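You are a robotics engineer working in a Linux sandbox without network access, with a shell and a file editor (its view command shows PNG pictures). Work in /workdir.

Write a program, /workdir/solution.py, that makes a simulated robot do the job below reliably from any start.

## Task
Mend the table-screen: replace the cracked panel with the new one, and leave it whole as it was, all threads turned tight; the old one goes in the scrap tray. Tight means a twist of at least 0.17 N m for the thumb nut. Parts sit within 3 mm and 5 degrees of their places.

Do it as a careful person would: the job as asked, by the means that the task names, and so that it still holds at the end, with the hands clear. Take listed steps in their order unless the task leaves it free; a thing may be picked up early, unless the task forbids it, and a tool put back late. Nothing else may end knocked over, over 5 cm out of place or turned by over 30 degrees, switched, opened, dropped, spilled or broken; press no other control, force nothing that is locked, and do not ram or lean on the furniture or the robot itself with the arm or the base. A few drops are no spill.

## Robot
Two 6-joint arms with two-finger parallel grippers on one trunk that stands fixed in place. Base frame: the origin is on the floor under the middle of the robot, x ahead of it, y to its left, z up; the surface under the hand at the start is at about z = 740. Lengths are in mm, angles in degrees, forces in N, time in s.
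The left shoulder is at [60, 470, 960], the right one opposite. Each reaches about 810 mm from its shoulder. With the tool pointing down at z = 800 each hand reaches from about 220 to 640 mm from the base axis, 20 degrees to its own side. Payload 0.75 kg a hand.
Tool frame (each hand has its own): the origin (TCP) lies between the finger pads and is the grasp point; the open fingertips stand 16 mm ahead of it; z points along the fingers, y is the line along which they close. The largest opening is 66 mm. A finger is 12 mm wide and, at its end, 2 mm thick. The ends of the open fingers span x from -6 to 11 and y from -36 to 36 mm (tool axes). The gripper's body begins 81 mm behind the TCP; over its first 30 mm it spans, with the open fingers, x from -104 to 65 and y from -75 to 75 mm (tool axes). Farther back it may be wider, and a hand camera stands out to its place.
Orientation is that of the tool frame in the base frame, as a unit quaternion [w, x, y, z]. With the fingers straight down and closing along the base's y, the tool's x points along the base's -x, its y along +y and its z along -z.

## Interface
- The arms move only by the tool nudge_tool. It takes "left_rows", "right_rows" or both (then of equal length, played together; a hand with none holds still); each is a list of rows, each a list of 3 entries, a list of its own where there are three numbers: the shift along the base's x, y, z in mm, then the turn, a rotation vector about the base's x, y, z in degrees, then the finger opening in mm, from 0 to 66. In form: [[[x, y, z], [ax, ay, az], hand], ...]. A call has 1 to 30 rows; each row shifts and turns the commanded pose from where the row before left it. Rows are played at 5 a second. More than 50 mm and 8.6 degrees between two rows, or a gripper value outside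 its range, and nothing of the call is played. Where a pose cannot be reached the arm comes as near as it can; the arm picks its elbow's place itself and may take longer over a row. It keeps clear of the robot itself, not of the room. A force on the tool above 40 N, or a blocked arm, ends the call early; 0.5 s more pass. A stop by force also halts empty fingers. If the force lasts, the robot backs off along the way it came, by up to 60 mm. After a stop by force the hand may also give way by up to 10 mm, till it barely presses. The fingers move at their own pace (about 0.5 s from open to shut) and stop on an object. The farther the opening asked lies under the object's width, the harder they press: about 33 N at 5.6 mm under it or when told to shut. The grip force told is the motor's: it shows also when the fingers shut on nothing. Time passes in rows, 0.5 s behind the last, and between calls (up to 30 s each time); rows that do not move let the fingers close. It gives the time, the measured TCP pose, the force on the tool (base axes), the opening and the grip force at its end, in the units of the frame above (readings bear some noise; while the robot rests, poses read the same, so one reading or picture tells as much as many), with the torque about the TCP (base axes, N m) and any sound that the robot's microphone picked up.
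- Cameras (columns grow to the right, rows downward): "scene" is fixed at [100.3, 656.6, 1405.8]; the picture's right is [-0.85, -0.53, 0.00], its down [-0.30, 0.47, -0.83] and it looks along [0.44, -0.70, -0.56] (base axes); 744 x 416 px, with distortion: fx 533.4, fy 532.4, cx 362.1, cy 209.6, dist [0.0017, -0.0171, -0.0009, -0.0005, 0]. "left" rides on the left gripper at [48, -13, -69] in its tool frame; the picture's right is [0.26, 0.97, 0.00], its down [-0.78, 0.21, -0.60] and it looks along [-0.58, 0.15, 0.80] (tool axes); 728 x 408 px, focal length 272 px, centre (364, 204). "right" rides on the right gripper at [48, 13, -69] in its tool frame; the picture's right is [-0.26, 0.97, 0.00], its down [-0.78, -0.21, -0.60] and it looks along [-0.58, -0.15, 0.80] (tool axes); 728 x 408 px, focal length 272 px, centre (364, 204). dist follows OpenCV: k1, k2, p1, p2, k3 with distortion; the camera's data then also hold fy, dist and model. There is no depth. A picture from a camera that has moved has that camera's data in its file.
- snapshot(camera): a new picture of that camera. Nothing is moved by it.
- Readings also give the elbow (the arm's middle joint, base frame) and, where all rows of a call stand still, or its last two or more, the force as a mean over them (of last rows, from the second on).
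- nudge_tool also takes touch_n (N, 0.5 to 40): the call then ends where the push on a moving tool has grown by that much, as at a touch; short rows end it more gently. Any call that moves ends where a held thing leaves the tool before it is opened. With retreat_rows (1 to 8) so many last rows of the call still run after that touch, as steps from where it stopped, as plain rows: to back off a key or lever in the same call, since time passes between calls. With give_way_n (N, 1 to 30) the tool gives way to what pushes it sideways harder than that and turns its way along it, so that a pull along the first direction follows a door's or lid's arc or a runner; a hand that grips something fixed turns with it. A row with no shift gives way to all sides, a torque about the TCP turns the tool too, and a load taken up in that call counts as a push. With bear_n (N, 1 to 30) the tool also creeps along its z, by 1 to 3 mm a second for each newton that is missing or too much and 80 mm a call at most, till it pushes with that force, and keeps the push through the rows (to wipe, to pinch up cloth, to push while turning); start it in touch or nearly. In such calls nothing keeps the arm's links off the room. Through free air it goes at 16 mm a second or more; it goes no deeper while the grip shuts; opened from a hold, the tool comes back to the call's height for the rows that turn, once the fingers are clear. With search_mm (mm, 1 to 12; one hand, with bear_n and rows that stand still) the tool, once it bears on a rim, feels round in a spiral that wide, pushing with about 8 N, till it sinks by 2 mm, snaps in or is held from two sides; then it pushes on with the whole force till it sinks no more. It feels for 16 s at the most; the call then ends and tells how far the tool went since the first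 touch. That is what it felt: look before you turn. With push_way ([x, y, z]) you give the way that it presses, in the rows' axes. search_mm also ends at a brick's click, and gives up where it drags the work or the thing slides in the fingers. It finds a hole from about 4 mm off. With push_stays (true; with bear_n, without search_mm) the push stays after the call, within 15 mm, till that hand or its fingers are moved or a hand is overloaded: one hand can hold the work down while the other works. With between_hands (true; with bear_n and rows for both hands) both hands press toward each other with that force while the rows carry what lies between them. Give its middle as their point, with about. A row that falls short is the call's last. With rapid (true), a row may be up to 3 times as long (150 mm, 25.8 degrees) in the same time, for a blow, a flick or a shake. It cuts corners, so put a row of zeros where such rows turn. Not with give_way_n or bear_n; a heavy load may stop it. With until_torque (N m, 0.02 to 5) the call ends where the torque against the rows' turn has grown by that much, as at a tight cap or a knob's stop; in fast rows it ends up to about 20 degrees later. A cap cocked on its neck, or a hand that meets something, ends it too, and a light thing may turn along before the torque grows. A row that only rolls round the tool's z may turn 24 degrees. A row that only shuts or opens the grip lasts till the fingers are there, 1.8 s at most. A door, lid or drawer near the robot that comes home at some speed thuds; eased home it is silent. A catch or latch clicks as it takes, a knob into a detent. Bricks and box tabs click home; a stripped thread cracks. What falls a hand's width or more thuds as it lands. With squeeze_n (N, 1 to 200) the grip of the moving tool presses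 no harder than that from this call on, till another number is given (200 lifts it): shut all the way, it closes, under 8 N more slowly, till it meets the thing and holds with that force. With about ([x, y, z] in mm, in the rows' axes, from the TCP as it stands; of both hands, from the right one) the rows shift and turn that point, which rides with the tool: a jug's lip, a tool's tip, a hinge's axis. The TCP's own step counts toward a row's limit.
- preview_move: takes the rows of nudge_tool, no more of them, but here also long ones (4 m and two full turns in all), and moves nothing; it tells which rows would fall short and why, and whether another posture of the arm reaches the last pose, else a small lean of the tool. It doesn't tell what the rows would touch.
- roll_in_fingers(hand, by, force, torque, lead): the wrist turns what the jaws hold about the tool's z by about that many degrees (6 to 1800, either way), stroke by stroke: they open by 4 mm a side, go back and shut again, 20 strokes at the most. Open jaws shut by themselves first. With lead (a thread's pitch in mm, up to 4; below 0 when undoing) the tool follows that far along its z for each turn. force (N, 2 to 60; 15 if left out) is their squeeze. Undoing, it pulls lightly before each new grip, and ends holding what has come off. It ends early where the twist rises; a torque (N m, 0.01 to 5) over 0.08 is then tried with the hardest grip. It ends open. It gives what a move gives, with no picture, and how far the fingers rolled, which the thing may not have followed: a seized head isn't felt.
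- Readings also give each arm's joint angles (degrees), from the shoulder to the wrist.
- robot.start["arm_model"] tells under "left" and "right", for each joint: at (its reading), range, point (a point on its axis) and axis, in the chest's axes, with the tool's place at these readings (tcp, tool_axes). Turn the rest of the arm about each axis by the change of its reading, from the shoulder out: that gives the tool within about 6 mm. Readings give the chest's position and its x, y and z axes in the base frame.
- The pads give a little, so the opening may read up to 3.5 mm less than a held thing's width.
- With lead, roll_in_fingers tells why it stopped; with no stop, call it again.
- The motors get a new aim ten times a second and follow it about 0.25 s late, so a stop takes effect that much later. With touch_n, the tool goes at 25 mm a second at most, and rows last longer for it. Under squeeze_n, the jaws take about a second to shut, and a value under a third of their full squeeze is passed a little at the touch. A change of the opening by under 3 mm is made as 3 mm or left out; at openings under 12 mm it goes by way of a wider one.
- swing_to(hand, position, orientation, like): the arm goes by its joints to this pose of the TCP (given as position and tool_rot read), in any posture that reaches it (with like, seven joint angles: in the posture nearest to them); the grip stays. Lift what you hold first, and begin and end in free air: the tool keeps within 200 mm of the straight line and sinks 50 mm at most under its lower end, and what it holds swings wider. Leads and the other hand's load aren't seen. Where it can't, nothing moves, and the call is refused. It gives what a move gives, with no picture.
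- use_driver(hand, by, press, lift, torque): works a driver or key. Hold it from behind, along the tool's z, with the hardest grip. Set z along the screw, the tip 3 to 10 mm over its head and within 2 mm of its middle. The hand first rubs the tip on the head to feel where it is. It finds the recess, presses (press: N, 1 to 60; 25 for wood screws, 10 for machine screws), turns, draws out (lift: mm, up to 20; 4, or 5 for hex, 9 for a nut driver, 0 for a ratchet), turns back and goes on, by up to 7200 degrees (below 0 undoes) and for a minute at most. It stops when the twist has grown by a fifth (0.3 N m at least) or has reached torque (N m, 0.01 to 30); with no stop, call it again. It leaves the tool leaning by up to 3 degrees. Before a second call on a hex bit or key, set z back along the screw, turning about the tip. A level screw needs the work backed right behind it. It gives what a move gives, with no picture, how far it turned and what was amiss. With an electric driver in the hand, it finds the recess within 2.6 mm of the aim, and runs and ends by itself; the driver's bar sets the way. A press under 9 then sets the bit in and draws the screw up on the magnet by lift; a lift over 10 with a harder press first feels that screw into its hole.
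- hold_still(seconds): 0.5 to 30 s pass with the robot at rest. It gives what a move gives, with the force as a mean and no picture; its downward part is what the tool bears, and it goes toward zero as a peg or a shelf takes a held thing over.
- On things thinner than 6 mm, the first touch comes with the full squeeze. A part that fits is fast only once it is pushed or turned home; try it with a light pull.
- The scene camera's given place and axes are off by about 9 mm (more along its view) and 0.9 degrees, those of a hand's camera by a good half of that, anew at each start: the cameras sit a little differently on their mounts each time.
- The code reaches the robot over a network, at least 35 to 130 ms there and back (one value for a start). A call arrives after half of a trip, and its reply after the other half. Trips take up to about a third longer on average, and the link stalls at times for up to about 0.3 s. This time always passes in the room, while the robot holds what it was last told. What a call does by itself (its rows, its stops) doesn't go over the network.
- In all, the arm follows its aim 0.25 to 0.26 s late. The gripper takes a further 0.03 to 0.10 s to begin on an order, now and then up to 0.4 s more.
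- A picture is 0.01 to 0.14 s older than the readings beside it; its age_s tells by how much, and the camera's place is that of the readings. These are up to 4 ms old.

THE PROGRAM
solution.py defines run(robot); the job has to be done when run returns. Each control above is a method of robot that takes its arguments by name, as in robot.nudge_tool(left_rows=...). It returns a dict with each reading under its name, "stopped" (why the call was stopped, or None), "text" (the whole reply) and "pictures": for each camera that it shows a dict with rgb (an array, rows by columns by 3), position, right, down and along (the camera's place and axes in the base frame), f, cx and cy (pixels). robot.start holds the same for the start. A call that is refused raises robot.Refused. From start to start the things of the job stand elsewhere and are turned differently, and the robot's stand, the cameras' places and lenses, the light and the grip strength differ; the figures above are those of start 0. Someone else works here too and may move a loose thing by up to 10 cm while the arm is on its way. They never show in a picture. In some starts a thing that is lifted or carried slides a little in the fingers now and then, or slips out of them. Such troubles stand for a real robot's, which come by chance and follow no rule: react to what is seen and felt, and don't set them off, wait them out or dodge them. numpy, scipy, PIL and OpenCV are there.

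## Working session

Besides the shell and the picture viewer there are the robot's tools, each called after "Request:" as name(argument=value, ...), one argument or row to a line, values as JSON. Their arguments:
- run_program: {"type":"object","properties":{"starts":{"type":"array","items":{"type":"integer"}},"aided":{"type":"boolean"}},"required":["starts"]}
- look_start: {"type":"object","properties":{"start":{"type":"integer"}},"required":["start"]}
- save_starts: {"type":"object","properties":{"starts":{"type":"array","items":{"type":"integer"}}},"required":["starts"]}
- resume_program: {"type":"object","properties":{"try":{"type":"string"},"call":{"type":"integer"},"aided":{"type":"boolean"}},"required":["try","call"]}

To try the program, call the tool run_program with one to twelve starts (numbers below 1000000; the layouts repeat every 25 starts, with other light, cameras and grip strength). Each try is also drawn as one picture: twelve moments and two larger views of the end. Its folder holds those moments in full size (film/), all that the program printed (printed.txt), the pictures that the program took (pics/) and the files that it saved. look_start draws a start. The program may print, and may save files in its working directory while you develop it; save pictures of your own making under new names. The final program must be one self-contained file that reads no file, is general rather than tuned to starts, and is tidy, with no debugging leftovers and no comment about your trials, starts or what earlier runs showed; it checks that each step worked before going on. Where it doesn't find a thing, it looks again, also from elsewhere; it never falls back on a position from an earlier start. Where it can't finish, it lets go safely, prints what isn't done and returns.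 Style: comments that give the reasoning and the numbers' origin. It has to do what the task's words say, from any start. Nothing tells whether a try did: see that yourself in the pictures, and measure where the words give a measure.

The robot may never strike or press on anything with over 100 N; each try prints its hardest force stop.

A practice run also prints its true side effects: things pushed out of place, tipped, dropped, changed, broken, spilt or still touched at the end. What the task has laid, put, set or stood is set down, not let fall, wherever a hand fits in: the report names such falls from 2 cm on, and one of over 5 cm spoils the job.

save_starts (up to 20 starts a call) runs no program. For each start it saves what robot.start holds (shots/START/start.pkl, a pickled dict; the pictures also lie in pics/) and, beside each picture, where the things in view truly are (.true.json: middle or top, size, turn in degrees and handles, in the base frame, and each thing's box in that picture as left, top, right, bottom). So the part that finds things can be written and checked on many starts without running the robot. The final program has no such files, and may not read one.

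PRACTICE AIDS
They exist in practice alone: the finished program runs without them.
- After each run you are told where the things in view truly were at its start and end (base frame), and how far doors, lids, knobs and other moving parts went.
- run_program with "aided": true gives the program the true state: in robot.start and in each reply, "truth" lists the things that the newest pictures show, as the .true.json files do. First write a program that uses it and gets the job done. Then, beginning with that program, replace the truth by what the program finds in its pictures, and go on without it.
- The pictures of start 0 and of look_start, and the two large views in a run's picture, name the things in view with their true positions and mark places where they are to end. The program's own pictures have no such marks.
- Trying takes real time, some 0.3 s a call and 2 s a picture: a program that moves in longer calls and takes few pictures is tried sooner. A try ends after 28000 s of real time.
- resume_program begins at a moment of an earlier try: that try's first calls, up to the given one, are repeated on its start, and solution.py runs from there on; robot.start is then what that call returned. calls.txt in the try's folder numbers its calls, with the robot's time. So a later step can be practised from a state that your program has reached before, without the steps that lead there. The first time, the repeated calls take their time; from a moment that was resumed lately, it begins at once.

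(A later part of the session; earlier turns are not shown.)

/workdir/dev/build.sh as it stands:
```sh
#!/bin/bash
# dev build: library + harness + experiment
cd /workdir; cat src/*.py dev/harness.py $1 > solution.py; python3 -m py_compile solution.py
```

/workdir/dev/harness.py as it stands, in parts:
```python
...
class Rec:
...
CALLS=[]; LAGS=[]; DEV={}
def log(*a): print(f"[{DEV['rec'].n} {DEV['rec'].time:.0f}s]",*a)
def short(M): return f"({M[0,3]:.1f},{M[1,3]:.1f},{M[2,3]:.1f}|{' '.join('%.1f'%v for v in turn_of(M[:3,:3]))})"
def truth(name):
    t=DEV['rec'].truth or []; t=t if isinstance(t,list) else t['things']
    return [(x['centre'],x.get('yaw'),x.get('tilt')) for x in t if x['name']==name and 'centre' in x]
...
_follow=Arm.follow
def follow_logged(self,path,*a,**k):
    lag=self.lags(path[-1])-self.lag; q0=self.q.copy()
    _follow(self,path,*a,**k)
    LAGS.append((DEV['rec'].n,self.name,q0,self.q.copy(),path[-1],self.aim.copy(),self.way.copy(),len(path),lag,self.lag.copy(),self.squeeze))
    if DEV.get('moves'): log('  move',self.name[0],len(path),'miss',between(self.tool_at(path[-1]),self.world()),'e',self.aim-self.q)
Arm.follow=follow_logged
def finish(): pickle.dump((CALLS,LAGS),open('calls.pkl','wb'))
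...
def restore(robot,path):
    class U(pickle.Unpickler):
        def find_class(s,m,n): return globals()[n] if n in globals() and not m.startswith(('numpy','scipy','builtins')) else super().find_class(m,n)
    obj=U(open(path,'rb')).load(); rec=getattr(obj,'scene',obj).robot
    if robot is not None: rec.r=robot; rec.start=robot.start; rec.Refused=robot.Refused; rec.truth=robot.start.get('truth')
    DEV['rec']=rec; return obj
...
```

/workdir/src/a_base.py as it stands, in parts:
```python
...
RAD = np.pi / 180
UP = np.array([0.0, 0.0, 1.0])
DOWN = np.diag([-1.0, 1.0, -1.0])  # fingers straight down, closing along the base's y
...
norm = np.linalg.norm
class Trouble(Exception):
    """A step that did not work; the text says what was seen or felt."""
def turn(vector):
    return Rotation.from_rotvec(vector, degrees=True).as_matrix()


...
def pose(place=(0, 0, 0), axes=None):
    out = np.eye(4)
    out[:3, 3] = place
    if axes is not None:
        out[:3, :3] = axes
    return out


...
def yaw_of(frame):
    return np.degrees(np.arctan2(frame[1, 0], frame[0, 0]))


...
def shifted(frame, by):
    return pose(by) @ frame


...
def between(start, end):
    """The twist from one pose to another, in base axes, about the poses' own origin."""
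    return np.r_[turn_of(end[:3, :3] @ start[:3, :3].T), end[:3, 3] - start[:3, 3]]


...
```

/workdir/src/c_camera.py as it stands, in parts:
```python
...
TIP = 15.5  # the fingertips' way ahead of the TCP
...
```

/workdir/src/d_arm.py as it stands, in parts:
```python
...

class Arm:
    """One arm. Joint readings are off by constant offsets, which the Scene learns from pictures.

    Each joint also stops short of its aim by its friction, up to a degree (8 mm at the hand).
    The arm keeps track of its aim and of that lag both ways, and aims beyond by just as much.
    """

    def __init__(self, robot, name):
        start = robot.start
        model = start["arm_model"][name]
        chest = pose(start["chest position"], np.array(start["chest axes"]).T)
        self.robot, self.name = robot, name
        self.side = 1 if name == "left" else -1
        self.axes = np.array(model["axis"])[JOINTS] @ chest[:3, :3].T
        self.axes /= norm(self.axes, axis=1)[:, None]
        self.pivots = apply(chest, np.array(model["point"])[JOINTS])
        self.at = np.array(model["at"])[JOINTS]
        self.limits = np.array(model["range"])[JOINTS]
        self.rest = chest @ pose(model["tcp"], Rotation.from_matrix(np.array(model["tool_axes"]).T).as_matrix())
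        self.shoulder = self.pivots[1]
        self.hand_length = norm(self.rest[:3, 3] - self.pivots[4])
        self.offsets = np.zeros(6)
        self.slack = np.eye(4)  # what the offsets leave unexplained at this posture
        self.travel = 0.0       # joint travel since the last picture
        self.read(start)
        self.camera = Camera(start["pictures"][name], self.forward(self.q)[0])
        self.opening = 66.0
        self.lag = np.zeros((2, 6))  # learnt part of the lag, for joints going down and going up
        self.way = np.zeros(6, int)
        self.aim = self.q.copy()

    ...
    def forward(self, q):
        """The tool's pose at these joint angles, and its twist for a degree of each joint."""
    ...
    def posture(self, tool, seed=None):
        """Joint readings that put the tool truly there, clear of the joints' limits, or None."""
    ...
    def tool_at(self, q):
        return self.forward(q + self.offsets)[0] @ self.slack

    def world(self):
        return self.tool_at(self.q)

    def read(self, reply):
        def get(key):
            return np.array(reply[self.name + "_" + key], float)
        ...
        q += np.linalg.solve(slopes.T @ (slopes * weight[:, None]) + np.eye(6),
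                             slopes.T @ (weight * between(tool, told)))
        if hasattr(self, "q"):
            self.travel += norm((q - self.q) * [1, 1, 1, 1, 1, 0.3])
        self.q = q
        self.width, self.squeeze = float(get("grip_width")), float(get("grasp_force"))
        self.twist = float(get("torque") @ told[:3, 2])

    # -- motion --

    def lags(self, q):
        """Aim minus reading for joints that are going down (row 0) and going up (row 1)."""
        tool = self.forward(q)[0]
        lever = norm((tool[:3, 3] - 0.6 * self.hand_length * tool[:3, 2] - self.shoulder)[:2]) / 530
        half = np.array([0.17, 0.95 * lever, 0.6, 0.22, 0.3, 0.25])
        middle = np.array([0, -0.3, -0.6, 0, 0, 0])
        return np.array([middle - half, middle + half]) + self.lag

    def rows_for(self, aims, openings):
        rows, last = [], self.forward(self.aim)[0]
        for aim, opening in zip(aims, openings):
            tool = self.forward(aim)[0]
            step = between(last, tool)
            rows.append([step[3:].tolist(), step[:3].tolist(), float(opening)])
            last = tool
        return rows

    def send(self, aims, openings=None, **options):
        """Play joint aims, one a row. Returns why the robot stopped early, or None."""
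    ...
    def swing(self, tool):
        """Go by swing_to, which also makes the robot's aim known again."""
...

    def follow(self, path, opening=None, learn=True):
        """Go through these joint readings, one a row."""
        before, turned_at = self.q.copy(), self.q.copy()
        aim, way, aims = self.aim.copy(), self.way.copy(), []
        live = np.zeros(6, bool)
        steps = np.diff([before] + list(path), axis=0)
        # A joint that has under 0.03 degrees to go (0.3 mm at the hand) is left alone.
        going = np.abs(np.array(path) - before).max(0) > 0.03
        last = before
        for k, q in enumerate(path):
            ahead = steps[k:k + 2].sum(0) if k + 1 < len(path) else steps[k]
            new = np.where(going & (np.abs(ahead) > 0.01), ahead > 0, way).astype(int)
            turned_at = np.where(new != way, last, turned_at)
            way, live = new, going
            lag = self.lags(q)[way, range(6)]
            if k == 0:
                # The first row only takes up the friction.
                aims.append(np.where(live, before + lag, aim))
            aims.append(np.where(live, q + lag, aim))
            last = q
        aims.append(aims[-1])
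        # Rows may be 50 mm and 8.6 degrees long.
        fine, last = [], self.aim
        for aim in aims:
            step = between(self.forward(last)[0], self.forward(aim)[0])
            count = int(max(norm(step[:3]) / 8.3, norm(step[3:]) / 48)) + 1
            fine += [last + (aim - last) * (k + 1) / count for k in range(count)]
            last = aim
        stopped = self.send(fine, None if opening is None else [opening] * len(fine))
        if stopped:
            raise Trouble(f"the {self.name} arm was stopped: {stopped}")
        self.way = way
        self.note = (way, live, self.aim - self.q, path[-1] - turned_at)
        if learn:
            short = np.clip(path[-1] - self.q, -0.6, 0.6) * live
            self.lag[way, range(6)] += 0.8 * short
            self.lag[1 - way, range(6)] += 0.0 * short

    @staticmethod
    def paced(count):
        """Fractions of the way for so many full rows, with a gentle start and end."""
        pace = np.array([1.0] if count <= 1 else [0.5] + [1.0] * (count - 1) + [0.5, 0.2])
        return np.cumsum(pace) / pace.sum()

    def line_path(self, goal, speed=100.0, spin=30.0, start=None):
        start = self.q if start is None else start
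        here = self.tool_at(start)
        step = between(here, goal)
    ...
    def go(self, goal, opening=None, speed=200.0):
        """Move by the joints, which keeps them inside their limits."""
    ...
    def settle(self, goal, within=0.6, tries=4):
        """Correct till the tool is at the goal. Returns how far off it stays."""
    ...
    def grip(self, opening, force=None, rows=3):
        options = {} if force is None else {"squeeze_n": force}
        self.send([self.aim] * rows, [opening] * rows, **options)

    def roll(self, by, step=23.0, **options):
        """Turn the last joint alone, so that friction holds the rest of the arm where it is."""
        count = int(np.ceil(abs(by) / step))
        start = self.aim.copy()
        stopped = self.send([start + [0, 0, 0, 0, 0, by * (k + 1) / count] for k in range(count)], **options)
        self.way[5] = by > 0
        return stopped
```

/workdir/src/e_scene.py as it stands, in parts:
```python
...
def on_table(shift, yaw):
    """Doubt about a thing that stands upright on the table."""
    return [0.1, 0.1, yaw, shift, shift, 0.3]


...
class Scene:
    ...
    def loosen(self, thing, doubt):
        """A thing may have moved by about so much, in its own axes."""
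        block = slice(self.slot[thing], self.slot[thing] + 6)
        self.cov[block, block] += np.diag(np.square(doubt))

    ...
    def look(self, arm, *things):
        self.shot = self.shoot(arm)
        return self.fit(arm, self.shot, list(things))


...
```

View /tmp/g.png

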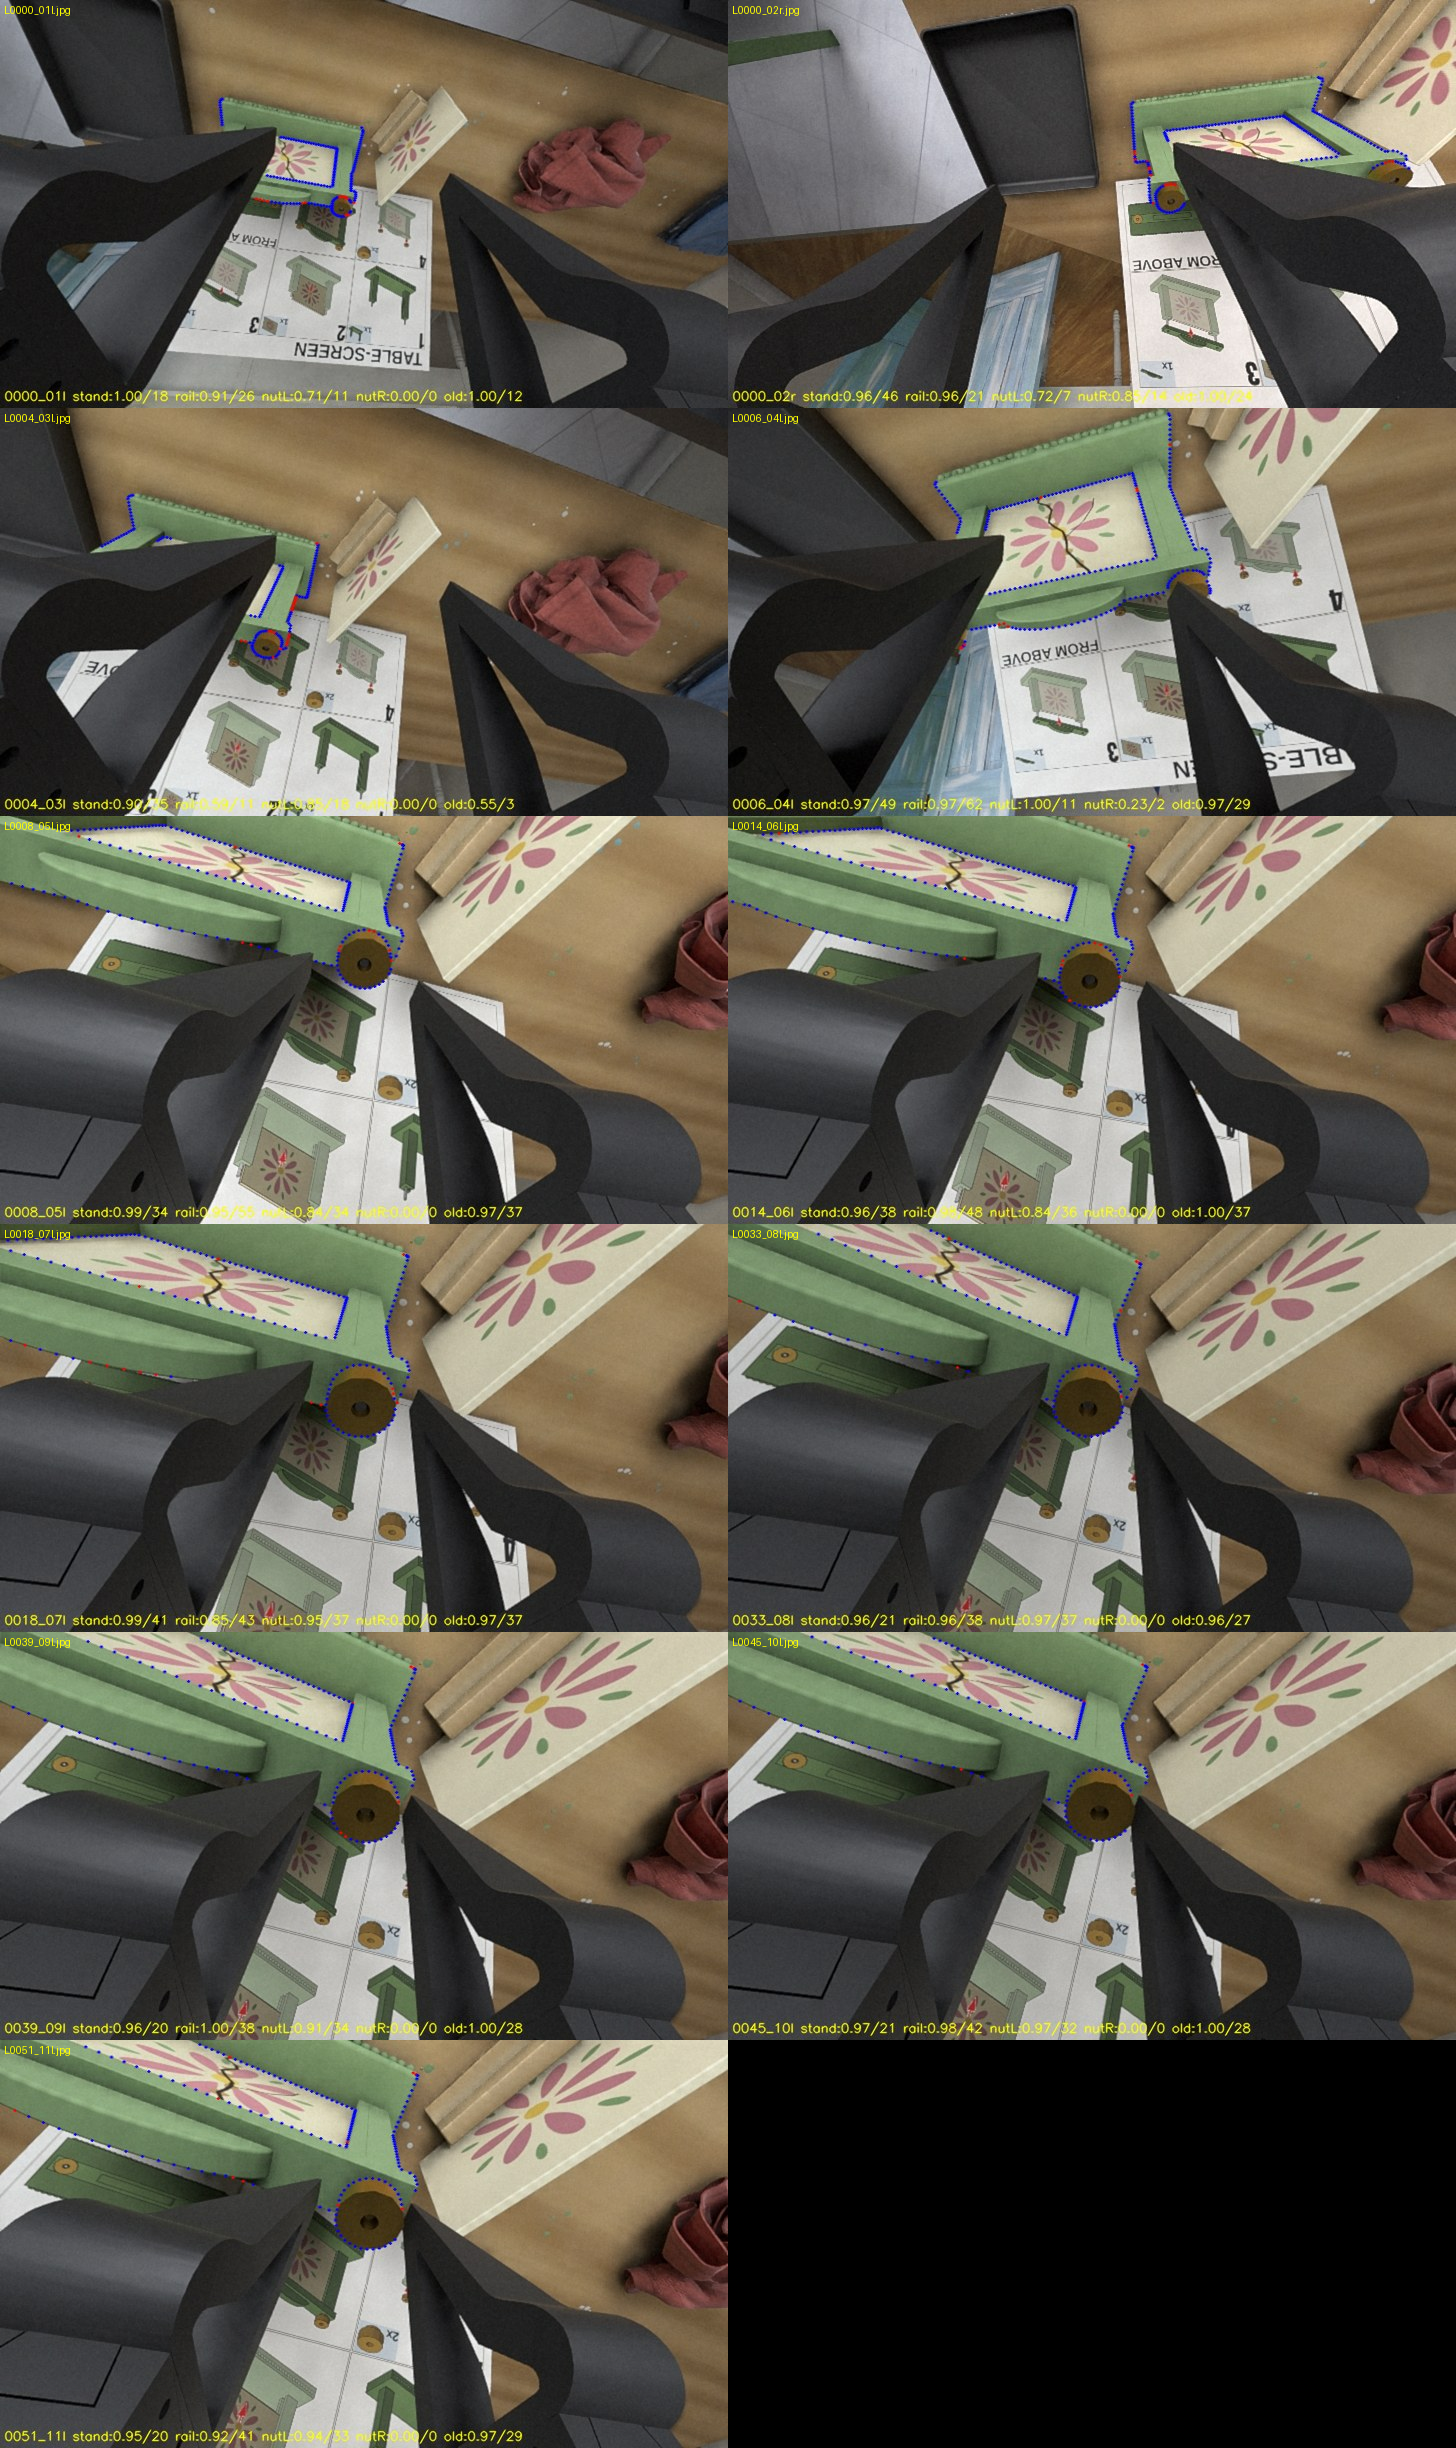

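```bash
cd /workdir; cat > dev/e2.py <<'E'
def exp(robot):
    sc=restore(robot,'/workdir/runs/009_start0/ck_atnut.pkl'); L,R=sc.arms; stand,rail,nl,nr,old=ALL=sc.things
    DEV['dump']=False; DEV['verbose']=False
    def goal(dz=0):
        t=L.world(); n=nl.world()
        return pose(n[:3,3]+UP*(TIP+3.5+dz),turn([0,0,yaw_of(t@pose((0,0,0),DOWN))])@DOWN)
    L.grip(34); L.roll(-168-L.aim[5])
    for k in range(14):
        L.settle(goal(),1.0,2)
        L.grip(0,200 if k==0 else 10,1); a=between(goal(),L.world())[3:]
        L.roll(168-L.aim[5]); b=between(goal(),L.world())[3:]; w,s,t=L.width,L.squeeze,L.twist
        L.grip(34,None,1); L.roll(50-L.aim[5]); sc.loosen(stand,on_table(2,2)); sc.loosen(nl,[.3,.3,0,.2,.2,1]); sh=sc.look(L,*ALL)
        log(k,'nut',short(nl.pose),truth('thumb nut')[0],a,b,w,s,round(t,3),CALLS[-4][4][:2])
        L.roll(-168-L.aim[5])
E
dev/build.sh dev/e2.py; sed -n 18,24p runs/009_start0/calls.txt | cut -c1-200
```

```text
18 27.0 s snapshot
19 29.2 s nudge_tool
20 30.4 s nudge_tool
21 31.6 s nudge_tool
22 32.8 s nudge_tool
23 35.4 s nudge_tool
24 36.8 s nudge_tool
```

Request:
resume_program(
  try="runs/009_start0",
  call=21,
  aided=true,
)

```text
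start 0: the program ran to its end; ended at 222 s after 105 calls; force stops 0; side effects: none; picture: runs/010_start0/film.png
truly, at the start (base frame, mm): new panel middle [382.0, 222.0, 807.0], turned -23.0 degrees; crest rail middle [440.0, 45.0, 894.0], turned -90.0 degrees; thumb nut middle [440.0, 133.0, 899.0], turned -90.0 degrees; thumb nut middle [440.0, -43.0, 899.0], turned -90.0 degrees; cracked panel middle [440.0, 45.0, 819.0], turned -90.0 degrees; scrap tray top [397.0, -201.0, 744.0], turned -91.0 degrees; scrap tray middle [397.0, -201.0, 755.0], turned -91.0 degrees; table screen stand middle [440.0, 45.0, 822.0], turned -90.0 degrees; slotted holder middle [382.0, 222.0, 755.0], turned -23.0 degrees; table screen leaflet middle [614.0, 115.0, 873.0], turned -90.0 degrees
truly, at the end (base frame, mm): new panel middle [382.0, 222.0, 807.0], turned -23.0 degrees; crest rail middle [442.0, 48.0, 894.0], turned -90.0 degrees; thumb nut middle [442.0, 136.0, 905.0], turned -87.0 degrees; cracked panel middle [442.0, 48.0, 819.0], turned -90.0 degrees; scrap tray top [397.0, -201.0, 744.0], turned -91.0 degrees; table screen stand middle [442.0, 48.0, 822.0], turned -90.0 degrees; table screen leaflet middle [614.0, 115.0, 873.0], turned -90.0 degrees; slotted holder middle [382.0, 222.0, 755.0], turned -23.0 degrees; scrap tray middle [397.0, -201.0, 755.0], turned -91.0 degrees; red t-shirt middle [383.0, 550.0, 770.0], its own corners (two of the hem, then the upper outer ends) [[306.0, 571.0, 742.0], [372.0, 521.0, 745.0], [371.0, 464.0, 741.0], [328.0, 639.0, 741.0]], the middle of its top edge [482.0, 525.0, 749.0], 18% lying open
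[30 45s] 0 nut (0.1,88.2,152.9|-0.0 0.0 -0.0) ([440.0, 134.0, 900.0], -120.0, 0) [ 0.26  0.61 -1.11] [ 0.5   0.98 -0.16] 22.2 32.6 0.009 []
[36 57s] 1 nut (0.2,88.3,153.7|0.1 0.1 -0.0) ([440.0, 134.0, 901.0], -145.0, 0) [0.25 0.47 0.42] [0.57 0.33 1.16] 24.3 10.0 0.034 []
[42 69s] 2 nut (0.2,88.4,154.4|0.2 0.2 -0.0) ([440.0, 135.0, 902.0], -169.0, 0) [0.16 0.18 0.72] [0.1  0.03 1.56] 22.7 9.2 0.062 []
[49 82s] 3 nut (0.2,88.4,155.2|0.2 0.3 0.0) ([440.0, 134.0, 903.0], 164.0, 0) [ 0.32 -0.4  -0.66] [ 0.35 -0.36 -0.19] 24.3 9.7 0.014 []
[56 95s] 4 nut (0.3,88.4,156.3|0.3 0.3 0.0) ([441.0, 135.0, 904.0], 143.0, 0) [ 0.06 -0.22  0.83] [ 0.79 -0.69  1.17] 23.4 7.9 0.044 []
[62 107s] 5 nut (0.3,88.4,157.1|0.5 0.4 0.0) ([441.0, 134.0, 905.0], 103.0, 0) [ 0.38 -0.5   0.24] [ 0.47 -0.79  0.07] 22.7 8.8 -0.001 []
[70 121s] 6 nut (0.2,88.5,157.9|0.6 0.5 0.0) ([442.0, 135.0, 905.0], 78.0, 0) [ 0.23 -0.07  1.34] [1.01 0.49 2.25] 24.3 9.1 0.012 []
[78 135s] 7 nut (0.3,88.3,157.7|0.6 0.6 0.0) ([441.0, 135.0, 905.0], 58.0, 0) [-1.14  0.19 -2.65] [-0.7   0.41 -2.53] 22.7 9.1 0.047 []
[86 149s] 8 nut (0.3,88.3,158.2|0.7 0.7 0.0) ([441.0, 135.0, 905.0], 34.0, 0) [-0.05  0.18  2.09] [0.34 0.21 2.46] 24.3 8.2 -0.034 []
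[93 162s] 9 nut (0.3,88.2,158.0|0.8 0.6 0.0) ([441.0, 135.0, 905.0], 12.0, 0) [ 0.09 -0.38  0.3 ] [ 0.27 -0.37 -0.52] 22.7 7.1 0.028 []
[101 176s] 10 nut (0.4,88.3,157.9|1.0 0.7 0.0) ([442.0, 135.0, 905.0], -13.0, 0) [-0.31  0.24 -0.52] [ 0.05  0.16 -0.67] 24.3 8.3 -0.041 []
[109 190s] 11 nut (0.1,88.6,157.9|0.9 0.7 0.0) ([442.0, 136.0, 905.0], -34.0, 0) [0.65 0.19 0.18] [ 0.48 -0.11  0.25] 22.7 8.0 0.042 []
[117 204s] 12 nut (0.2,88.5,158.1|0.9 0.8 0.0) ([442.0, 137.0, 905.0], -61.0, 0) [-1.88  1.27  0.25] [-0.33  3.48  1.36] 24.2 9.6 -0.005 []
[125 218s] 13 nut (-0.0,88.5,157.7|1.0 0.8 0.0) ([442.0, 136.0, 905.0], -87.0, 0) [ 2.26 -1.45  2.43] [ 1.05 -3.02  3.32] 23.4 9.0 0.018 []
```

```bash
cd /workdir; python3 - <<'E'
s=open('src/d_arm.py').read()
a=s.index('    # -- motion --'); b=s.index('    def rows_for')
s=s[:a]+'''    # -- motion --

    def loads(self, q):
        """Gravity's torque on each joint, as a share of about the most that it can be."""
        tool, slopes = self.forward(q)
        sink = slopes[5] / RAD + np.cross(slopes[:3].T, -0.6 * self.hand_length * tool[:3, 2])[:, 2]
        return sink / [530, 530, 300, 80, 80, 80]

'''+s[b:]
a=s.index('    def follow'); b=s.index('    @staticmethod\n    def paced')
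s=s[:a]+'''    def follow(self, path, opening=None, learn=True):
        """Go through these joint readings, one a row, and leave the joints at ease."""
        before = self.q.copy()
        steps = np.diff([before] + list(path), axis=0)
        # A joint that has under 0.02 degrees to go (0.2 mm at the hand) is left alone.
        live = np.abs(np.array(path) - before).max(0) > 0.02
        way, aims = np.zeros(6), []
        for k, q in enumerate(path):
            ahead = steps[k:k + 2].sum(0)
            way = np.where(live & (np.abs(ahead) > 0.003), np.sign(ahead), way)
            lag = self.friction.lag(self.loads(q), way)
            if k == 0:
                aims.append(before + lag)  # the first row only takes up the friction
            aims.append(q + lag)
        pull, load = aims[-1], self.loads(path[-1])
        aims += [pull] * DWELL + ([path[-1] + self.friction.lag(load, 0 * way)] if RELAX else [])
        # Rows may be 50 mm and 8.6 degrees long.
        fine, last = [], self.aim
        for aim in aims:
            step = between(self.forward(last)[0], self.forward(aim)[0])
            count = int(max(norm(step[:3]) / 8.3, norm(step[3:]) / 48)) + 1
            fine += [last + (aim - last) * (k + 1) / count for k in range(count)]
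            last = aim
        stopped = self.send(fine, None if opening is None else [opening] * len(fine))
        if stopped:
            raise Trouble(f"the {self.name} arm was stopped: {stopped}")
        self.friction.forget(norm(self.q - before))
        self.note = before, path[-1], self.q.copy(), pull, way, load, len(path), steps[-1]
        if learn:
            self.friction.learn(load, way, pull - self.q, self.q - before)

'''+s[b:]
s=s.replace('''        self.lag = np.zeros((2, 6))  # learnt part of the lag, for joints going down and going up
        self.way = np.zeros(6, int)
''','''        self.friction = Friction()
''').replace("        self.way[5] = by > 0\n","")
s=s.replace('''class Arm:
''','''DWELL, RELAX = 2, True


class Friction:
    """How far each joint stops short of its aim: a sag by its load, and friction against its way.

    The lag is the sum of five terms, each with a factor that a Kalman filter learns: the load,
    the way, the way times the load, and two more that hold only near the present posture.
    """
    HALF = np.array([0.17, 0.75, 0.4, 0.2, 0.2, 0.22])  # usual friction, in degrees of lag

    def __init__(self):
        self.factors = np.zeros((6, 5))
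        self.factors[:, 1] = self.HALF
        self.factors[1:3, 0] = 0.6
        self.cov = np.array([np.diag(np.square(half * np.array([1, 0.4, 0.3, 0.3, 0.1]))) for half in self.HALF])

    @staticmethod
    def terms(load, way):
        return np.c_[load, way, way * np.abs(load), np.ones(6), way]

    def lag(self, load, way):
        return (self.terms(load, way) * self.factors).sum(1)

    def forget(self, travel):
        """What holds near one posture fades over some 20 degrees of travel."""
        kept = np.exp(-travel / 20)
        fade = np.array([1, 1, 1, kept, kept])
        self.factors *= fade
        self.cov *= np.outer(fade, fade)
        self.cov += (1.01 - kept ** 2) * self.HALF[:, None, None] ** 2 * np.diag([0, 0, 0, 0.2, 0.1]) ** 2

    def learn(self, load, way, lag, moved):
        terms = self.terms(load, way)
        miss = np.clip(lag - self.lag(load, way), -1, 1)
        for j in np.flatnonzero(way):
            if abs(moved[j]) < 0.01:
                miss[j] += 0.15 * way[j] * self.HALF[j]  # it has not moved: the friction is still higher
            gain = self.cov[j] @ terms[j] / (terms[j] @ self.cov[j] @ terms[j] + 0.025 ** 2)
            self.factors[j] += gain * miss[j]
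            self.cov[j] -= np.outer(gain, terms[j] @ self.cov[j])


class Arm:
''',1)
open('src/d_arm.py','w').write(s)
h=open('dev/harness.py').read()
a=h.index('def follow_logged'); b=h.index('Arm.follow=follow_logged')
h=h[:a]+'''def follow_logged(self,path,*a,**k):
    _follow(self,path,*a,**k)
    LAGS.append((DEV['rec'].n,self.name,DEV.get('mode'),*self.note,between(self.tool_at(path[-1]),self.world())))
    if DEV.get('moves'): log('  move',self.name[0],len(path),'miss',between(self.tool_at(path[-1]),self.world()),'e',self.note[3]-self.q)
'''+h[b:]
open('dev/harness.py','w').write(h)
E
cat > dev/e3.py <<'E'
def exp(robot):
    global DWELL,RELAX
    robot=DEV['rec']=Rec(robot)
    L,R=Arm(robot,'left'),Arm(robot,'right'); rng=np.random.default_rng(1)
    R.swing(pose((250,-330,1060),DOWN)); L.swing(pose((300,300,1020),DOWN))
    for A,ps in((L,[(380,120,990),(300,330,960)]),(R,[(380,-120,990)])):
        for p in ps:
            for DWELL,RELAX in((2,True),(1,False),(3,True)):
                DEV['mode']=(DWELL,RELAX)
                for size in(30,0,0,10,0,2,2,1,1):
                    if size: v=rng.normal(size=3); v*=size/norm(v); g=pose(p+v,DOWN) if size>5 else shifted(g,v)
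                    (A.go if size==30 else A.line)(g)
        A.go(pose((250,330*A.side,1060),DOWN))
E
dev/build.sh dev/e3.py
```

```text
(no output)
```

Request:
run_program(
  starts=[0,3,10],
)

```text
start 0: the program ran to its end; ended at 144 s after 85 calls; force stops 0; side effects: none; picture: runs/011_start0/film.png
truly, at the start (base frame, mm): new panel middle [382.0, 222.0, 807.0], turned -23.0 degrees; crest rail middle [440.0, 45.0, 894.0], turned -90.0 degrees; thumb nut middle [440.0, 133.0, 899.0], turned -90.0 degrees; thumb nut middle [440.0, -43.0, 899.0], turned -90.0 degrees; cracked panel middle [440.0, 45.0, 819.0], turned -90.0 degrees; scrap tray top [397.0, -201.0, 744.0], turned -91.0 degrees; scrap tray middle [397.0, -201.0, 755.0], turned -91.0 degrees; table screen stand middle [440.0, 45.0, 822.0], turned -90.0 degrees; slotted holder middle [382.0, 222.0, 755.0], turned -23.0 degrees; table screen leaflet middle [614.0, 115.0, 873.0], turned -90.0 degrees
truly, at the end (base frame, mm): new panel middle [382.0, 222.0, 807.0], turned -23.0 degrees; crest rail middle [440.0, 45.0, 894.0], turned -90.0 degrees; thumb nut middle [440.0, 133.0, 899.0], turned -90.0 degrees; cracked panel middle [440.0, 45.0, 819.0], turned -90.0 degrees; scrap tray top [397.0, -201.0, 744.0], turned -91.0 degrees; slotted holder middle [382.0, 222.0, 755.0], turned -23.0 degrees; scrap tray middle [397.0, -201.0, 755.0], turned -91.0 degrees; red t-shirt middle [383.0, 550.0, 770.0], its own corners (two of the hem, then the upper outer ends) [[306.0, 571.0, 742.0], [372.0, 521.0, 745.0], [371.0, 464.0, 741.0], [328.0, 639.0, 741.0]], the middle of its top edge [482.0, 525.0, 749.0], 18% lying open

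start 3: the program ran to its end; ended at 142 s after 85 calls; force stops 0; side effects: none; picture: runs/011_start3/film.png
truly, at the start (base frame, mm): new panel middle [341.0, 151.0, 807.0], turned 12.0 degrees; crest rail middle [440.0, -55.0, 894.0], turned -90.0 degrees; thumb nut middle [440.0, 33.0, 899.0], turned -90.0 degrees; thumb nut middle [440.0, -143.0, 899.0], turned -90.0 degrees; cracked panel middle [440.0, -55.0, 819.0], turned -90.0 degrees; scrap tray top [369.0, -302.0, 744.0], turned -91.0 degrees; slotted holder middle [341.0, 151.0, 755.0], turned 12.0 degrees; table screen stand middle [440.0, -55.0, 822.0], turned -90.0 degrees; scrap tray middle [369.0, -302.0, 755.0], turned -91.0 degrees; table screen leaflet middle [614.0, 15.0, 873.0], turned -90.0 degrees
truly, at the end (base frame, mm): new panel middle [341.0, 151.0, 807.0], turned 12.0 degrees; crest rail middle [440.0, -55.0, 894.0], turned -90.0 degrees; thumb nut middle [440.0, 33.0, 899.0], turned -90.0 degrees; thumb nut middle [440.0, -143.0, 899.0], turned -90.0 degrees; cracked panel middle [440.0, -55.0, 819.0], turned -90.0 degrees; scrap tray top [369.0, -302.0, 744.0], turned -91.0 degrees; scrap tray middle [369.0, -302.0, 755.0], turned -91.0 degrees; red t-shirt middle [383.0, 450.0, 770.0], its own corners (two of the hem, then the upper outer ends) [[306.0, 471.0, 742.0], [372.0, 421.0, 745.0], [371.0, 364.0, 741.0], [328.0, 539.0, 741.0]], the middle of its top edge [482.0, 425.0, 749.0], 18% lying open; slotted holder middle [341.0, 151.0, 755.0], turned 12.0 degrees; table screen stand middle [440.0, -55.0, 822.0], turned -90.0 degrees

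start 10: the program ran to its end; ended at 141 s after 85 calls; force stops 0; side effects: none; picture: runs/011_start10/film.png
truly, at the start (base frame, mm): new panel middle [409.0, 220.0, 807.0], turned -13.0 degrees; crest rail middle [440.0, -5.0, 894.0], turned -90.0 degrees; thumb nut middle [440.0, 83.0, 899.0], turned -90.0 degrees; thumb nut middle [440.0, -93.0, 899.0], turned -90.0 degrees; cracked panel middle [440.0, -5.0, 819.0], turned -90.0 degrees; scrap tray top [386.0, -234.0, 744.0], turned -96.0 degrees; scrap tray middle [386.0, -234.0, 755.0], turned -96.0 degrees; slotted holder middle [409.0, 220.0, 755.0], turned -13.0 degrees; table screen stand middle [440.0, -5.0, 822.0], turned -90.0 degrees; table screen leaflet middle [610.0, 94.0, 873.0], turned -87.0 degrees; red t-shirt middle [383.0, 500.0, 770.0], its own corners (two of the hem, then the upper outer ends) [[306.0, 521.0, 742.0], [372.0, 471.0, 745.0], [371.0, 414.0, 741.0], [328.0, 589.0, 741.0]], the middle of its top edge [482.0, 475.0, 749.0], 18% lying open
truly, at the end (base frame, mm): new panel middle [409.0, 220.0, 807.0], turned -13.0 degrees; crest rail middle [440.0, -5.0, 894.0], turned -90.0 degrees; thumb nut middle [440.0, 83.0, 899.0], turned -90.0 degrees; thumb nut middle [440.0, -93.0, 899.0], turned -90.0 degrees; cracked panel middle [440.0, -5.0, 819.0], turned -90.0 degrees; scrap tray top [386.0, -234.0, 744.0], turned -96.0 degrees; scrap tray middle [386.0, -234.0, 755.0], turned -96.0 degrees; red t-shirt middle [383.0, 500.0, 770.0], its own corners (two of the hem, then the upper outer ends) [[306.0, 521.0, 742.0], [372.0, 471.0, 745.0], [371.0, 414.0, 741.0], [328.0, 589.0, 741.0]], the middle of its top edge [482.0, 475.0, 749.0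], 18% lying open; slotted holder middle [409.0, 220.0, 755.0], turned -13.0 degrees
```

```bash
cd /workdir; cat > dev/lags.py <<'E'
import pickle,sys,numpy as np
np.set_printoptions(precision=2,suppress=True,linewidth=220)
for d in sys.argv[1:]:
    C,Lg=pickle.load(open(d+'/calls.pkl','rb')); print(d)
    for i in range(0,len(Lg)):
        pass
    rows=[l for l in Lg]
    line=[];mode=None
    for n,name,m,before,tgt,q,pull,way,load,ln,last,miss in rows:
        if m!=mode and line: print(mode,' '.join(line)); line=[]
        mode=m; line.append('%.1f'%np.linalg.norm(miss[3:]))
    print(mode,' '.join(line))
E
python3 dev/lags.py runs/011_start{0,3,10}; python3 - <<'E'
import pickle,numpy as np
np.set_printoptions(precision=2,suppress=True,linewidth=220)
C,Lg=pickle.load(open('/workdir/runs/011_start3/calls.pkl','rb'))
for n,name,m,before,tgt,q,pull,way,load,ln,last,miss in Lg[:27]:
    print(m,ln,' | '.join('%+d %5.2f %5.2f %5.2f'%(way[j],tgt[j]-before[j],q[j]-tgt[j],pull[j]-q[j]) for j in (0,1,2,4)))
E
```

```text
runs/011_start0
(2, True) 3.6 3.5 0.9 1.3 1.3 1.1 0.8 0.5 0.8
(1, False) 1.5 2.3 0.8 1.7 1.8 3.2 1.5 0.8 0.4
(3, True) 1.5 0.7 1.2 0.8 0.8 1.2 0.5 0.5 1.2
(2, True) 1.9 1.8 0.6 1.1 0.4 0.9 0.5 0.3 0.9
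(1, False) 2.1 1.6 0.2 2.2 0.5 0.7 0.5 1.2 0.8
(3, True) 1.5 0.9 0.6 1.1 1.1 1.4 0.3 1.3 0.9 1.3
(2, True) 3.8 3.1 1.8 0.9 0.9 1.2 0.8 0.7 1.0
(1, False) 1.3 0.4 1.1 2.1 0.3 2.3 0.5 0.7 0.5
(3, True) 2.2 1.4 1.6 0.7 0.7 1.3 1.4 0.2 1.2 3.0
runs/011_start3
(2, True) 3.2 2.9 1.6 1.7 2.2 2.8 0.9 0.6 1.3
(1, False) 1.9 1.0 1.0 3.1 0.5 1.3 1.0 1.3 1.3
(3, True) 2.2 1.9 1.4 1.5 1.6 2.2 0.7 1.2 0.7
(2, True) 2.9 1.5 0.6 0.6 0.5 0.6 0.8 0.5 0.8
(1, False) 1.6 0.2 0.4 1.8 0.8 0.6 0.6 1.3 0.9
(3, True) 1.4 1.1 1.0 0.4 0.4 1.2 0.6 1.2 0.7 1.0
(2, True) 3.5 3.7 2.0 1.4 0.8 1.6 1.8 0.8 0.8
(1, False) 3.9 0.7 1.9 1.2 1.3 2.0 1.7 1.1 1.6
(3, True) 2.4 0.8 1.6 1.0 0.6 1.4 1.5 0.7 2.4 3.6
runs/011_start10
(2, True) 3.6 2.9 0.3 1.6 0.8 0.9 1.4 0.5 0.7
(1, False) 3.1 2.8 1.2 1.1 1.3 2.6 0.5 0.7 1.5
(3, True) 2.5 3.4 3.5 3.1 2.2 1.9 3.1 1.7 1.4
(2, True) 2.4 2.7 1.6 1.2 2.0 1.1 0.9 0.7 1.4
(1, False) 1.4 1.3 0.4 0.7 2.2 0.2 0.8 0.8 0.7
(3, True) 1.0 0.7 1.2 1.4 0.9 1.4 0.9 0.6 0.2 1.6
(2, True) 3.8 2.4 0.7 3.3 0.7 0.9 2.8 2.1 1.1
(1, False) 4.5 0.7 0.4 1.9 1.1 2.0 2.3 1.1 1.4
(3, True) 2.4 1.9 1.5 0.8 1.2 1.5 1.6 1.3 1.3 3.0
(2, True) 8 +1  8.90  0.20 -0.03 | +1 31.78  0.40 -0.17 | -1 -38.25 -0.12 -0.88 | +1  5.35 -0.12  0.32
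(2, True) 1 -1 -0.20 -0.02 -0.04 | -1 -0.40  0.30 -1.79 | +1  0.12  0.08 -0.20 | +1  0.12  0.06  0.26
(2, True) 1 +0  0.02 -0.03  0.00 | -1 -0.30  0.19 -1.98 | -1 -0.08 -0.23 -0.65 | -1 -0.06 -0.15 -0.10
(2, True) 4 +1  3.45 -0.21  0.20 | +1  0.28 -0.26  0.02 | +1  0.97  0.43 -0.60 | -1 -1.07 -0.25  0.13
(2, True) 1 +1  0.21 -0.03  0.16 | +1  0.26  0.25 -0.23 | -1 -0.42  0.04 -0.94 | +1  0.25  0.08  0.23
(2, True) 1 +1  0.03  0.01  0.13 | -1 -0.64 -0.09 -1.83 | +1  0.41 -0.34 -0.21 | -1 -0.14  0.03 -0.01
(2, True) 1 -1 -0.10  0.08 -0.10 | +1  0.18 -0.05 -0.12 | -1 -0.14  0.14 -1.01 | +1  0.35  0.03  0.22
(2, True) 1 +0  0.01 -0.03  0.05 | -1 -0.03 -0.01 -1.81 | +1  0.08 -0.07 -0.26 | -1 -0.17 -0.01  0.01
(2, True) 1 -1 -0.06  0.06 -0.13 | +1  0.13 -0.12 -0.01 | -1 -0.04  0.03 -1.03 | +0 -0.01  0.22 -0.10
(1, False) 1 +1  3.16  0.27 -0.15 | +0 -0.02  0.05 -0.90 | +1  0.96 -0.08 -0.22 | -1 -1.07 -0.07  0.07
(1, False) 1 -1 -0.27 -0.05 -0.11 | -1 -0.05  0.03 -1.79 | +1  0.08 -0.08 -0.15 | +1  0.07 -0.06  0.30
(1, False) 1 +1  0.05 -0.05  0.02 | -1 -0.03  0.01 -1.80 | +1  0.08 -0.07 -0.08 | +1  0.06 -0.05  0.33
(1, False) 4 -1 -3.83 -0.07 -0.06 | +1  0.88  0.24 -0.24 | -1 -2.42  0.22 -1.12 | +1  1.65 -0.16  0.46
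(1, False) 1 +1  0.07 -0.07  0.10 | -1 -0.24  0.18 -2.08 | -1 -0.22 -0.36 -0.74 | +1  0.16  0.43 -0.05
(1, False) 1 +1  0.31 -0.10  0.19 | -1 -0.24 -0.13 -1.95 | +1  0.47 -0.02 -0.07 | -1 -0.49  0.07 -0.12
(1, False) 1 +1  0.18 -0.15  0.28 | -1 -0.25 -0.07 -1.89 | +1  0.45  0.08 -0.15 | -1 -0.12 -0.14  0.04
(1, False) 1 +1  0.11  0.10  0.08 | +1  0.27  0.05 -0.22 | -1 -0.36  0.16 -1.04 | +1  0.22 -0.22  0.41
(1, False) 1 -1 -0.21 -0.03 -0.01 | +1  0.03  0.36 -0.58 | -1 -0.35 -0.38 -0.62 | +1  0.32  0.26  0.05
(3, True) 1 +1  3.37  0.17 -0.02 | +1  4.89 -0.27 -0.32 | -1 -7.24  0.17 -0.90 | +1  2.11  0.09  0.10
(3, True) 1 -1 -0.17  0.07 -0.16 | +1  0.26  0.11 -0.43 | -1 -0.16 -0.05 -0.85 | -1 -0.09 -0.40  0.29
(3, True) 1 -1 -0.07 -0.00 -0.13 | -1 -0.11 -0.16 -1.87 | +1  0.04  0.25 -0.40 | +1  0.41  0.10  0.08
(3, True) 4 -1 -2.38  0.07 -0.21 | -1 -1.75  0.14 -2.00 | +1  4.33 -0.28 -0.09 | -1 -2.77  0.01  0.14
(3, True) 1 -1 -0.07 -0.12 -0.05 | -1 -0.14 -0.27 -1.73 | +1  0.28  0.29 -0.41 | +0 -0.01 -0.11  0.24
(3, True) 1 +1  0.29 -0.03  0.07 | +1  0.58 -0.15 -0.14 | -1 -0.75 -0.14 -0.73 | +1  0.26  0.34 -0.21
(3, True) 1 +0 -0.01 -0.05  0.02 | +1  0.22 -0.01 -0.14 | +1  0.42  0.08 -0.37 | -1 -0.68 -0.14  0.17
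(3, True) 1 -1 -0.06  0.04 -0.16 | -1 -0.05  0.03 -1.79 | -1 -0.04 -0.05 -0.73 | +1  0.16 -0.24  0.18
(3, True) 1 -1 -0.03 -0.04 -0.10 | -1 -0.22 -0.05 -1.74 | +1  0.44  0.17 -0.51 | +1  0.05 -0.15  0.20
```

```bash
cd /workdir; cat dev/fric.py dev/fric2.py; sed -n 1,60p runs/006_start3/solution.py | tail -40
```

```text
import sys,pickle; sys.path.insert(0,'dev')
from arm import *
def ik(h,q,W):
    q=np.array(q,float)
    for i in range(6):
        M,J,_,_=fk(h,q); q[JJ]+=np.linalg.solve(J,np.r_[W[:3,3]-M[:3,3],rv(W[:3,:3]@M[:3,:3].T)])
    return q
rows=[]
for s in(3,10):
    D=pickle.load(open(f'runs/006_start{s}/d.pkl','rb'))
    for b in range(4):
        A=[]
        for d in D[b*36:b*36+36]:
            h=d['h']; r=d['read']; q0=r[h+'_joint angles']; q=ik(h,q0,T(q2R(r[h+'_tool_rot']),r[h+'_position'])); c=ik(h,q0,T(d['cmd'][1],d['cmd'][0]))
            J=fk(h,q)[1]; tau=J[:3].T@np.array(r[h+'_mean force'])*180/np.pi/1000+J[3:].T@np.array(r[h+'_torque'])
            A.append(np.r_[q[JJ],(c-q)[JJ],tau,grav(h,q),(q-q0)[JJ]])
        A=np.array(A); e=A[:,6:12]; tau=A[:,12:18]
        fit=np.array([np.polyfit(e[:,j],tau[:,j],1) for j in range(6)]); res=np.array([np.std(e[:,j]-(tau[:,j]-fit[j,1])/fit[j,0]) for j in range(6)])
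        if 0: print(s,h,'lo',np.percentile(e,6,axis=0),'hi',np.percentile(e,94,axis=0),'grav',A[:,18:24].mean(0)[1:5]); print('      tau lo',np.percentile(tau,6,axis=0),'hi',np.percentile(tau,94,axis=0),'kp',fit[:,0],'res',res)
        rows.append(A)
print(np.concatenate(rows)[:,24:].std(0))

def plot(series,w=440,h=260):
    im=np.full((h,w,3),255,np.uint8); X=np.concatenate([s[0] for s in series]); Y=np.concatenate([s[1] for s in series])
    f=lambda x,y:(int(30+(x-X.min())/np.ptp(X)*(w-40)),int(h-20-(y-Y.min())/np.ptp(Y)*(h-40)))
    for (x,y,line),c in zip(series,[(255,0,0),(0,0,255),(0,150,0),(0,0,0)]*3):
        for i in range(len(x)):
            cv2.circle(im,f(x[i],y[i]),2,c,-1)
            if line and i: cv2.line(im,f(x[i-1],y[i-1]),f(x[i],y[i]),c,1)
    cv2.putText(im,f'x {X.min():.2f}..{X.max():.2f} y {Y.min():.2f}..{Y.max():.2f}',(5,12),0,.45,(0,0,0)); return im
k=np.arange(36)
cv2.imwrite('dev/g.png',np.vstack([np.hstack([plot([(k,A[:,j],1),(k,A[:,j]+A[:,6+j],1)]) for j in(0,1,2,4)]) for A in(rows[0],rows[5])]+[np.hstack([plot([(np.diff(A[:,j]),A[1:,6+j],0) for A in rows[:3]]) for j in(0,1,2,4)])]))
import sys,pickle; sys.path.insert(0,'dev')
from arm import *
def ik(h,q,W):
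    q=np.array(q,float)
    for i in range(6):
        M,J,_,_=fk(h,q); q[JJ]+=np.linalg.solve(J,np.r_[W[:3,3]-M[:3,3],rv(W[:3,:3]@M[:3,:3].T)])
    return q
for s in(3,10):
    D=pickle.load(open(f'runs/006_start{s}/d.pkl','rb'))
    for b in range(4):
        A=[];X=[]
        for d in D[b*36:b*36+36]:
            h=d['h']; r=d['read']; q0=r[h+'_joint angles']; q=ik(h,q0,T(q2R(r[h+'_tool_rot']),r[h+'_position'])); c=ik(h,q0,T(d['cmd'][1],d['cmd'][0]))
            M,J,ax,pt=fk(h,q); Fm=np.array(r[h+'_mean force']); Tq=np.array(r[h+'_torque'])
            tau=np.r_[np.cross(ax[:3],pt[4]-pt[:3])@Fm/1000,ax[3:]@Tq]
            A.append(np.r_[(c-q)[JJ],tau]); X.append(np.r_[Fm,Tq,1])
        A=np.array(A); e=A[:,:6]; tau=A[:,6:]; X=np.array(X)
        fit=np.array([np.polyfit(tau[:,j],e[:,j],1) for j in range(6)]); res=np.array([np.std(e[:,j]-np.polyval(fit[j],tau[:,j])) for j in range(6)])
        print(s,h[0],'deg/Nm',fit[:,0],'res',res,'sd',e.std(0),'full',(e-X@np.linalg.lstsq(X,e,rcond=None)[0]).std(0)); 
        if s==3: print('      tau',np.percentile(tau,6,axis=0),np.percentile(tau,94,axis=0))
import sys; sys.path.insert(0,'/workdir/dev')
from xlib import *
def run(robot):
    x=X(robot)
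    S=np.array(x.truth()['table screen stand'][0]['centre']); S[2]=0
    rng=np.random.default_rng(int(abs(S[1])))
    park={'left':[250,400,1060],'right':[250,-400,1060]}
    x.move('left',park['left'],DOWN,show=False); x.move('right',park['right'],DOWN,show=False)
    D=[]
    for h,sg in(('left',1),('right',-1)):
        for base,R0 in (([350,sg*60,960],DOWN),([350,sg*200,1000],Rz(-sg*80)@DOWN)):
            x.move(h,base,R0,show=False)
            for k in range(36):
                a=[8,3,1.5][k%3]
                p=x.cmd[h][0]+rng.normal(0,a,3) if k%6 else base+rng.normal(0,8,3)
                R=vr(rng.normal(0,a/6,3))@x.cmd[h][1] if k%6 else R0
                x.move(h,p,R,still=2,show=False)
                D.append(dict(h=h,cmd=list(x.cmd[h]),read={k:v for k,v in x.r.items() if k not in('pictures','text','truth')}))
        x.move(h,[370,S[1]+sg*88,965],DOWN,show=False)
        for a in (0,30,60,90,120,90,30,-30,-60,-90,-120,-60,0):
            x.move(h,x.cmd[h][0],Rz(a)@DOWN,show=False); x.snap(h,'roll')
        x.move(h,[300,S[1]+sg*150,1040],DOWN,show=False)
        x.move(h,park[h],DOWN,show=False)
    x.save(); pickle.dump(D,open('d.pkl','wb'))
```

```bash
cd /workdir; cat > dev/e4.py <<'E'
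def exp(robot):
    robot=DEV['rec']=Rec(robot)
    L,R=Arm(robot,'left'),Arm(robot,'right'); D=[]
    R.swing(pose((250,-330,1060),DOWN)); L.swing(pose((300,300,1020),DOWN)); L.go(pose((380,120,990),DOWN))
    def rec(tag): D.append((tag,L.aim.copy(),L.q.copy(),L.reply['time'],L.reply['left_wrist_force'],L.reply['left_torque']))
    def ramp(d,n,dw=1):
        a=L.aim.copy(); L.send([a+np.array(d)*(k+1)/n for k in range(n)]+[a+np.array(d)]*dw)
    for s in(1,-1):
        ramp(np.array([.2,.6,-.2,.15,.15,.15])*s,2); rec('a')
        for k in range(22): ramp(np.array([.04,.07,-.05,.04,.04,.04])*s,1,0); rec('a')
    for n in(1,3,10):
        for k in range(6):
            s=1-2*(k%2); ramp(np.array([1,2.5,-1.6,1,1,1])*s,n); rec('b%d'%n)
            if k>3: L.read(robot.hold_still(seconds=2)); rec('h')
    for j,d in((1,2.5),(2,1.6),(4,1.)):
        for k in range(4):
            s=1-2*(k%2); ramp(np.eye(6)[j]*d*s,3); rec('c%d'%j)
    pickle.dump(D,open('d.pkl','wb'))
E
dev/build.sh dev/e4.py
```

```text
(no output)
```

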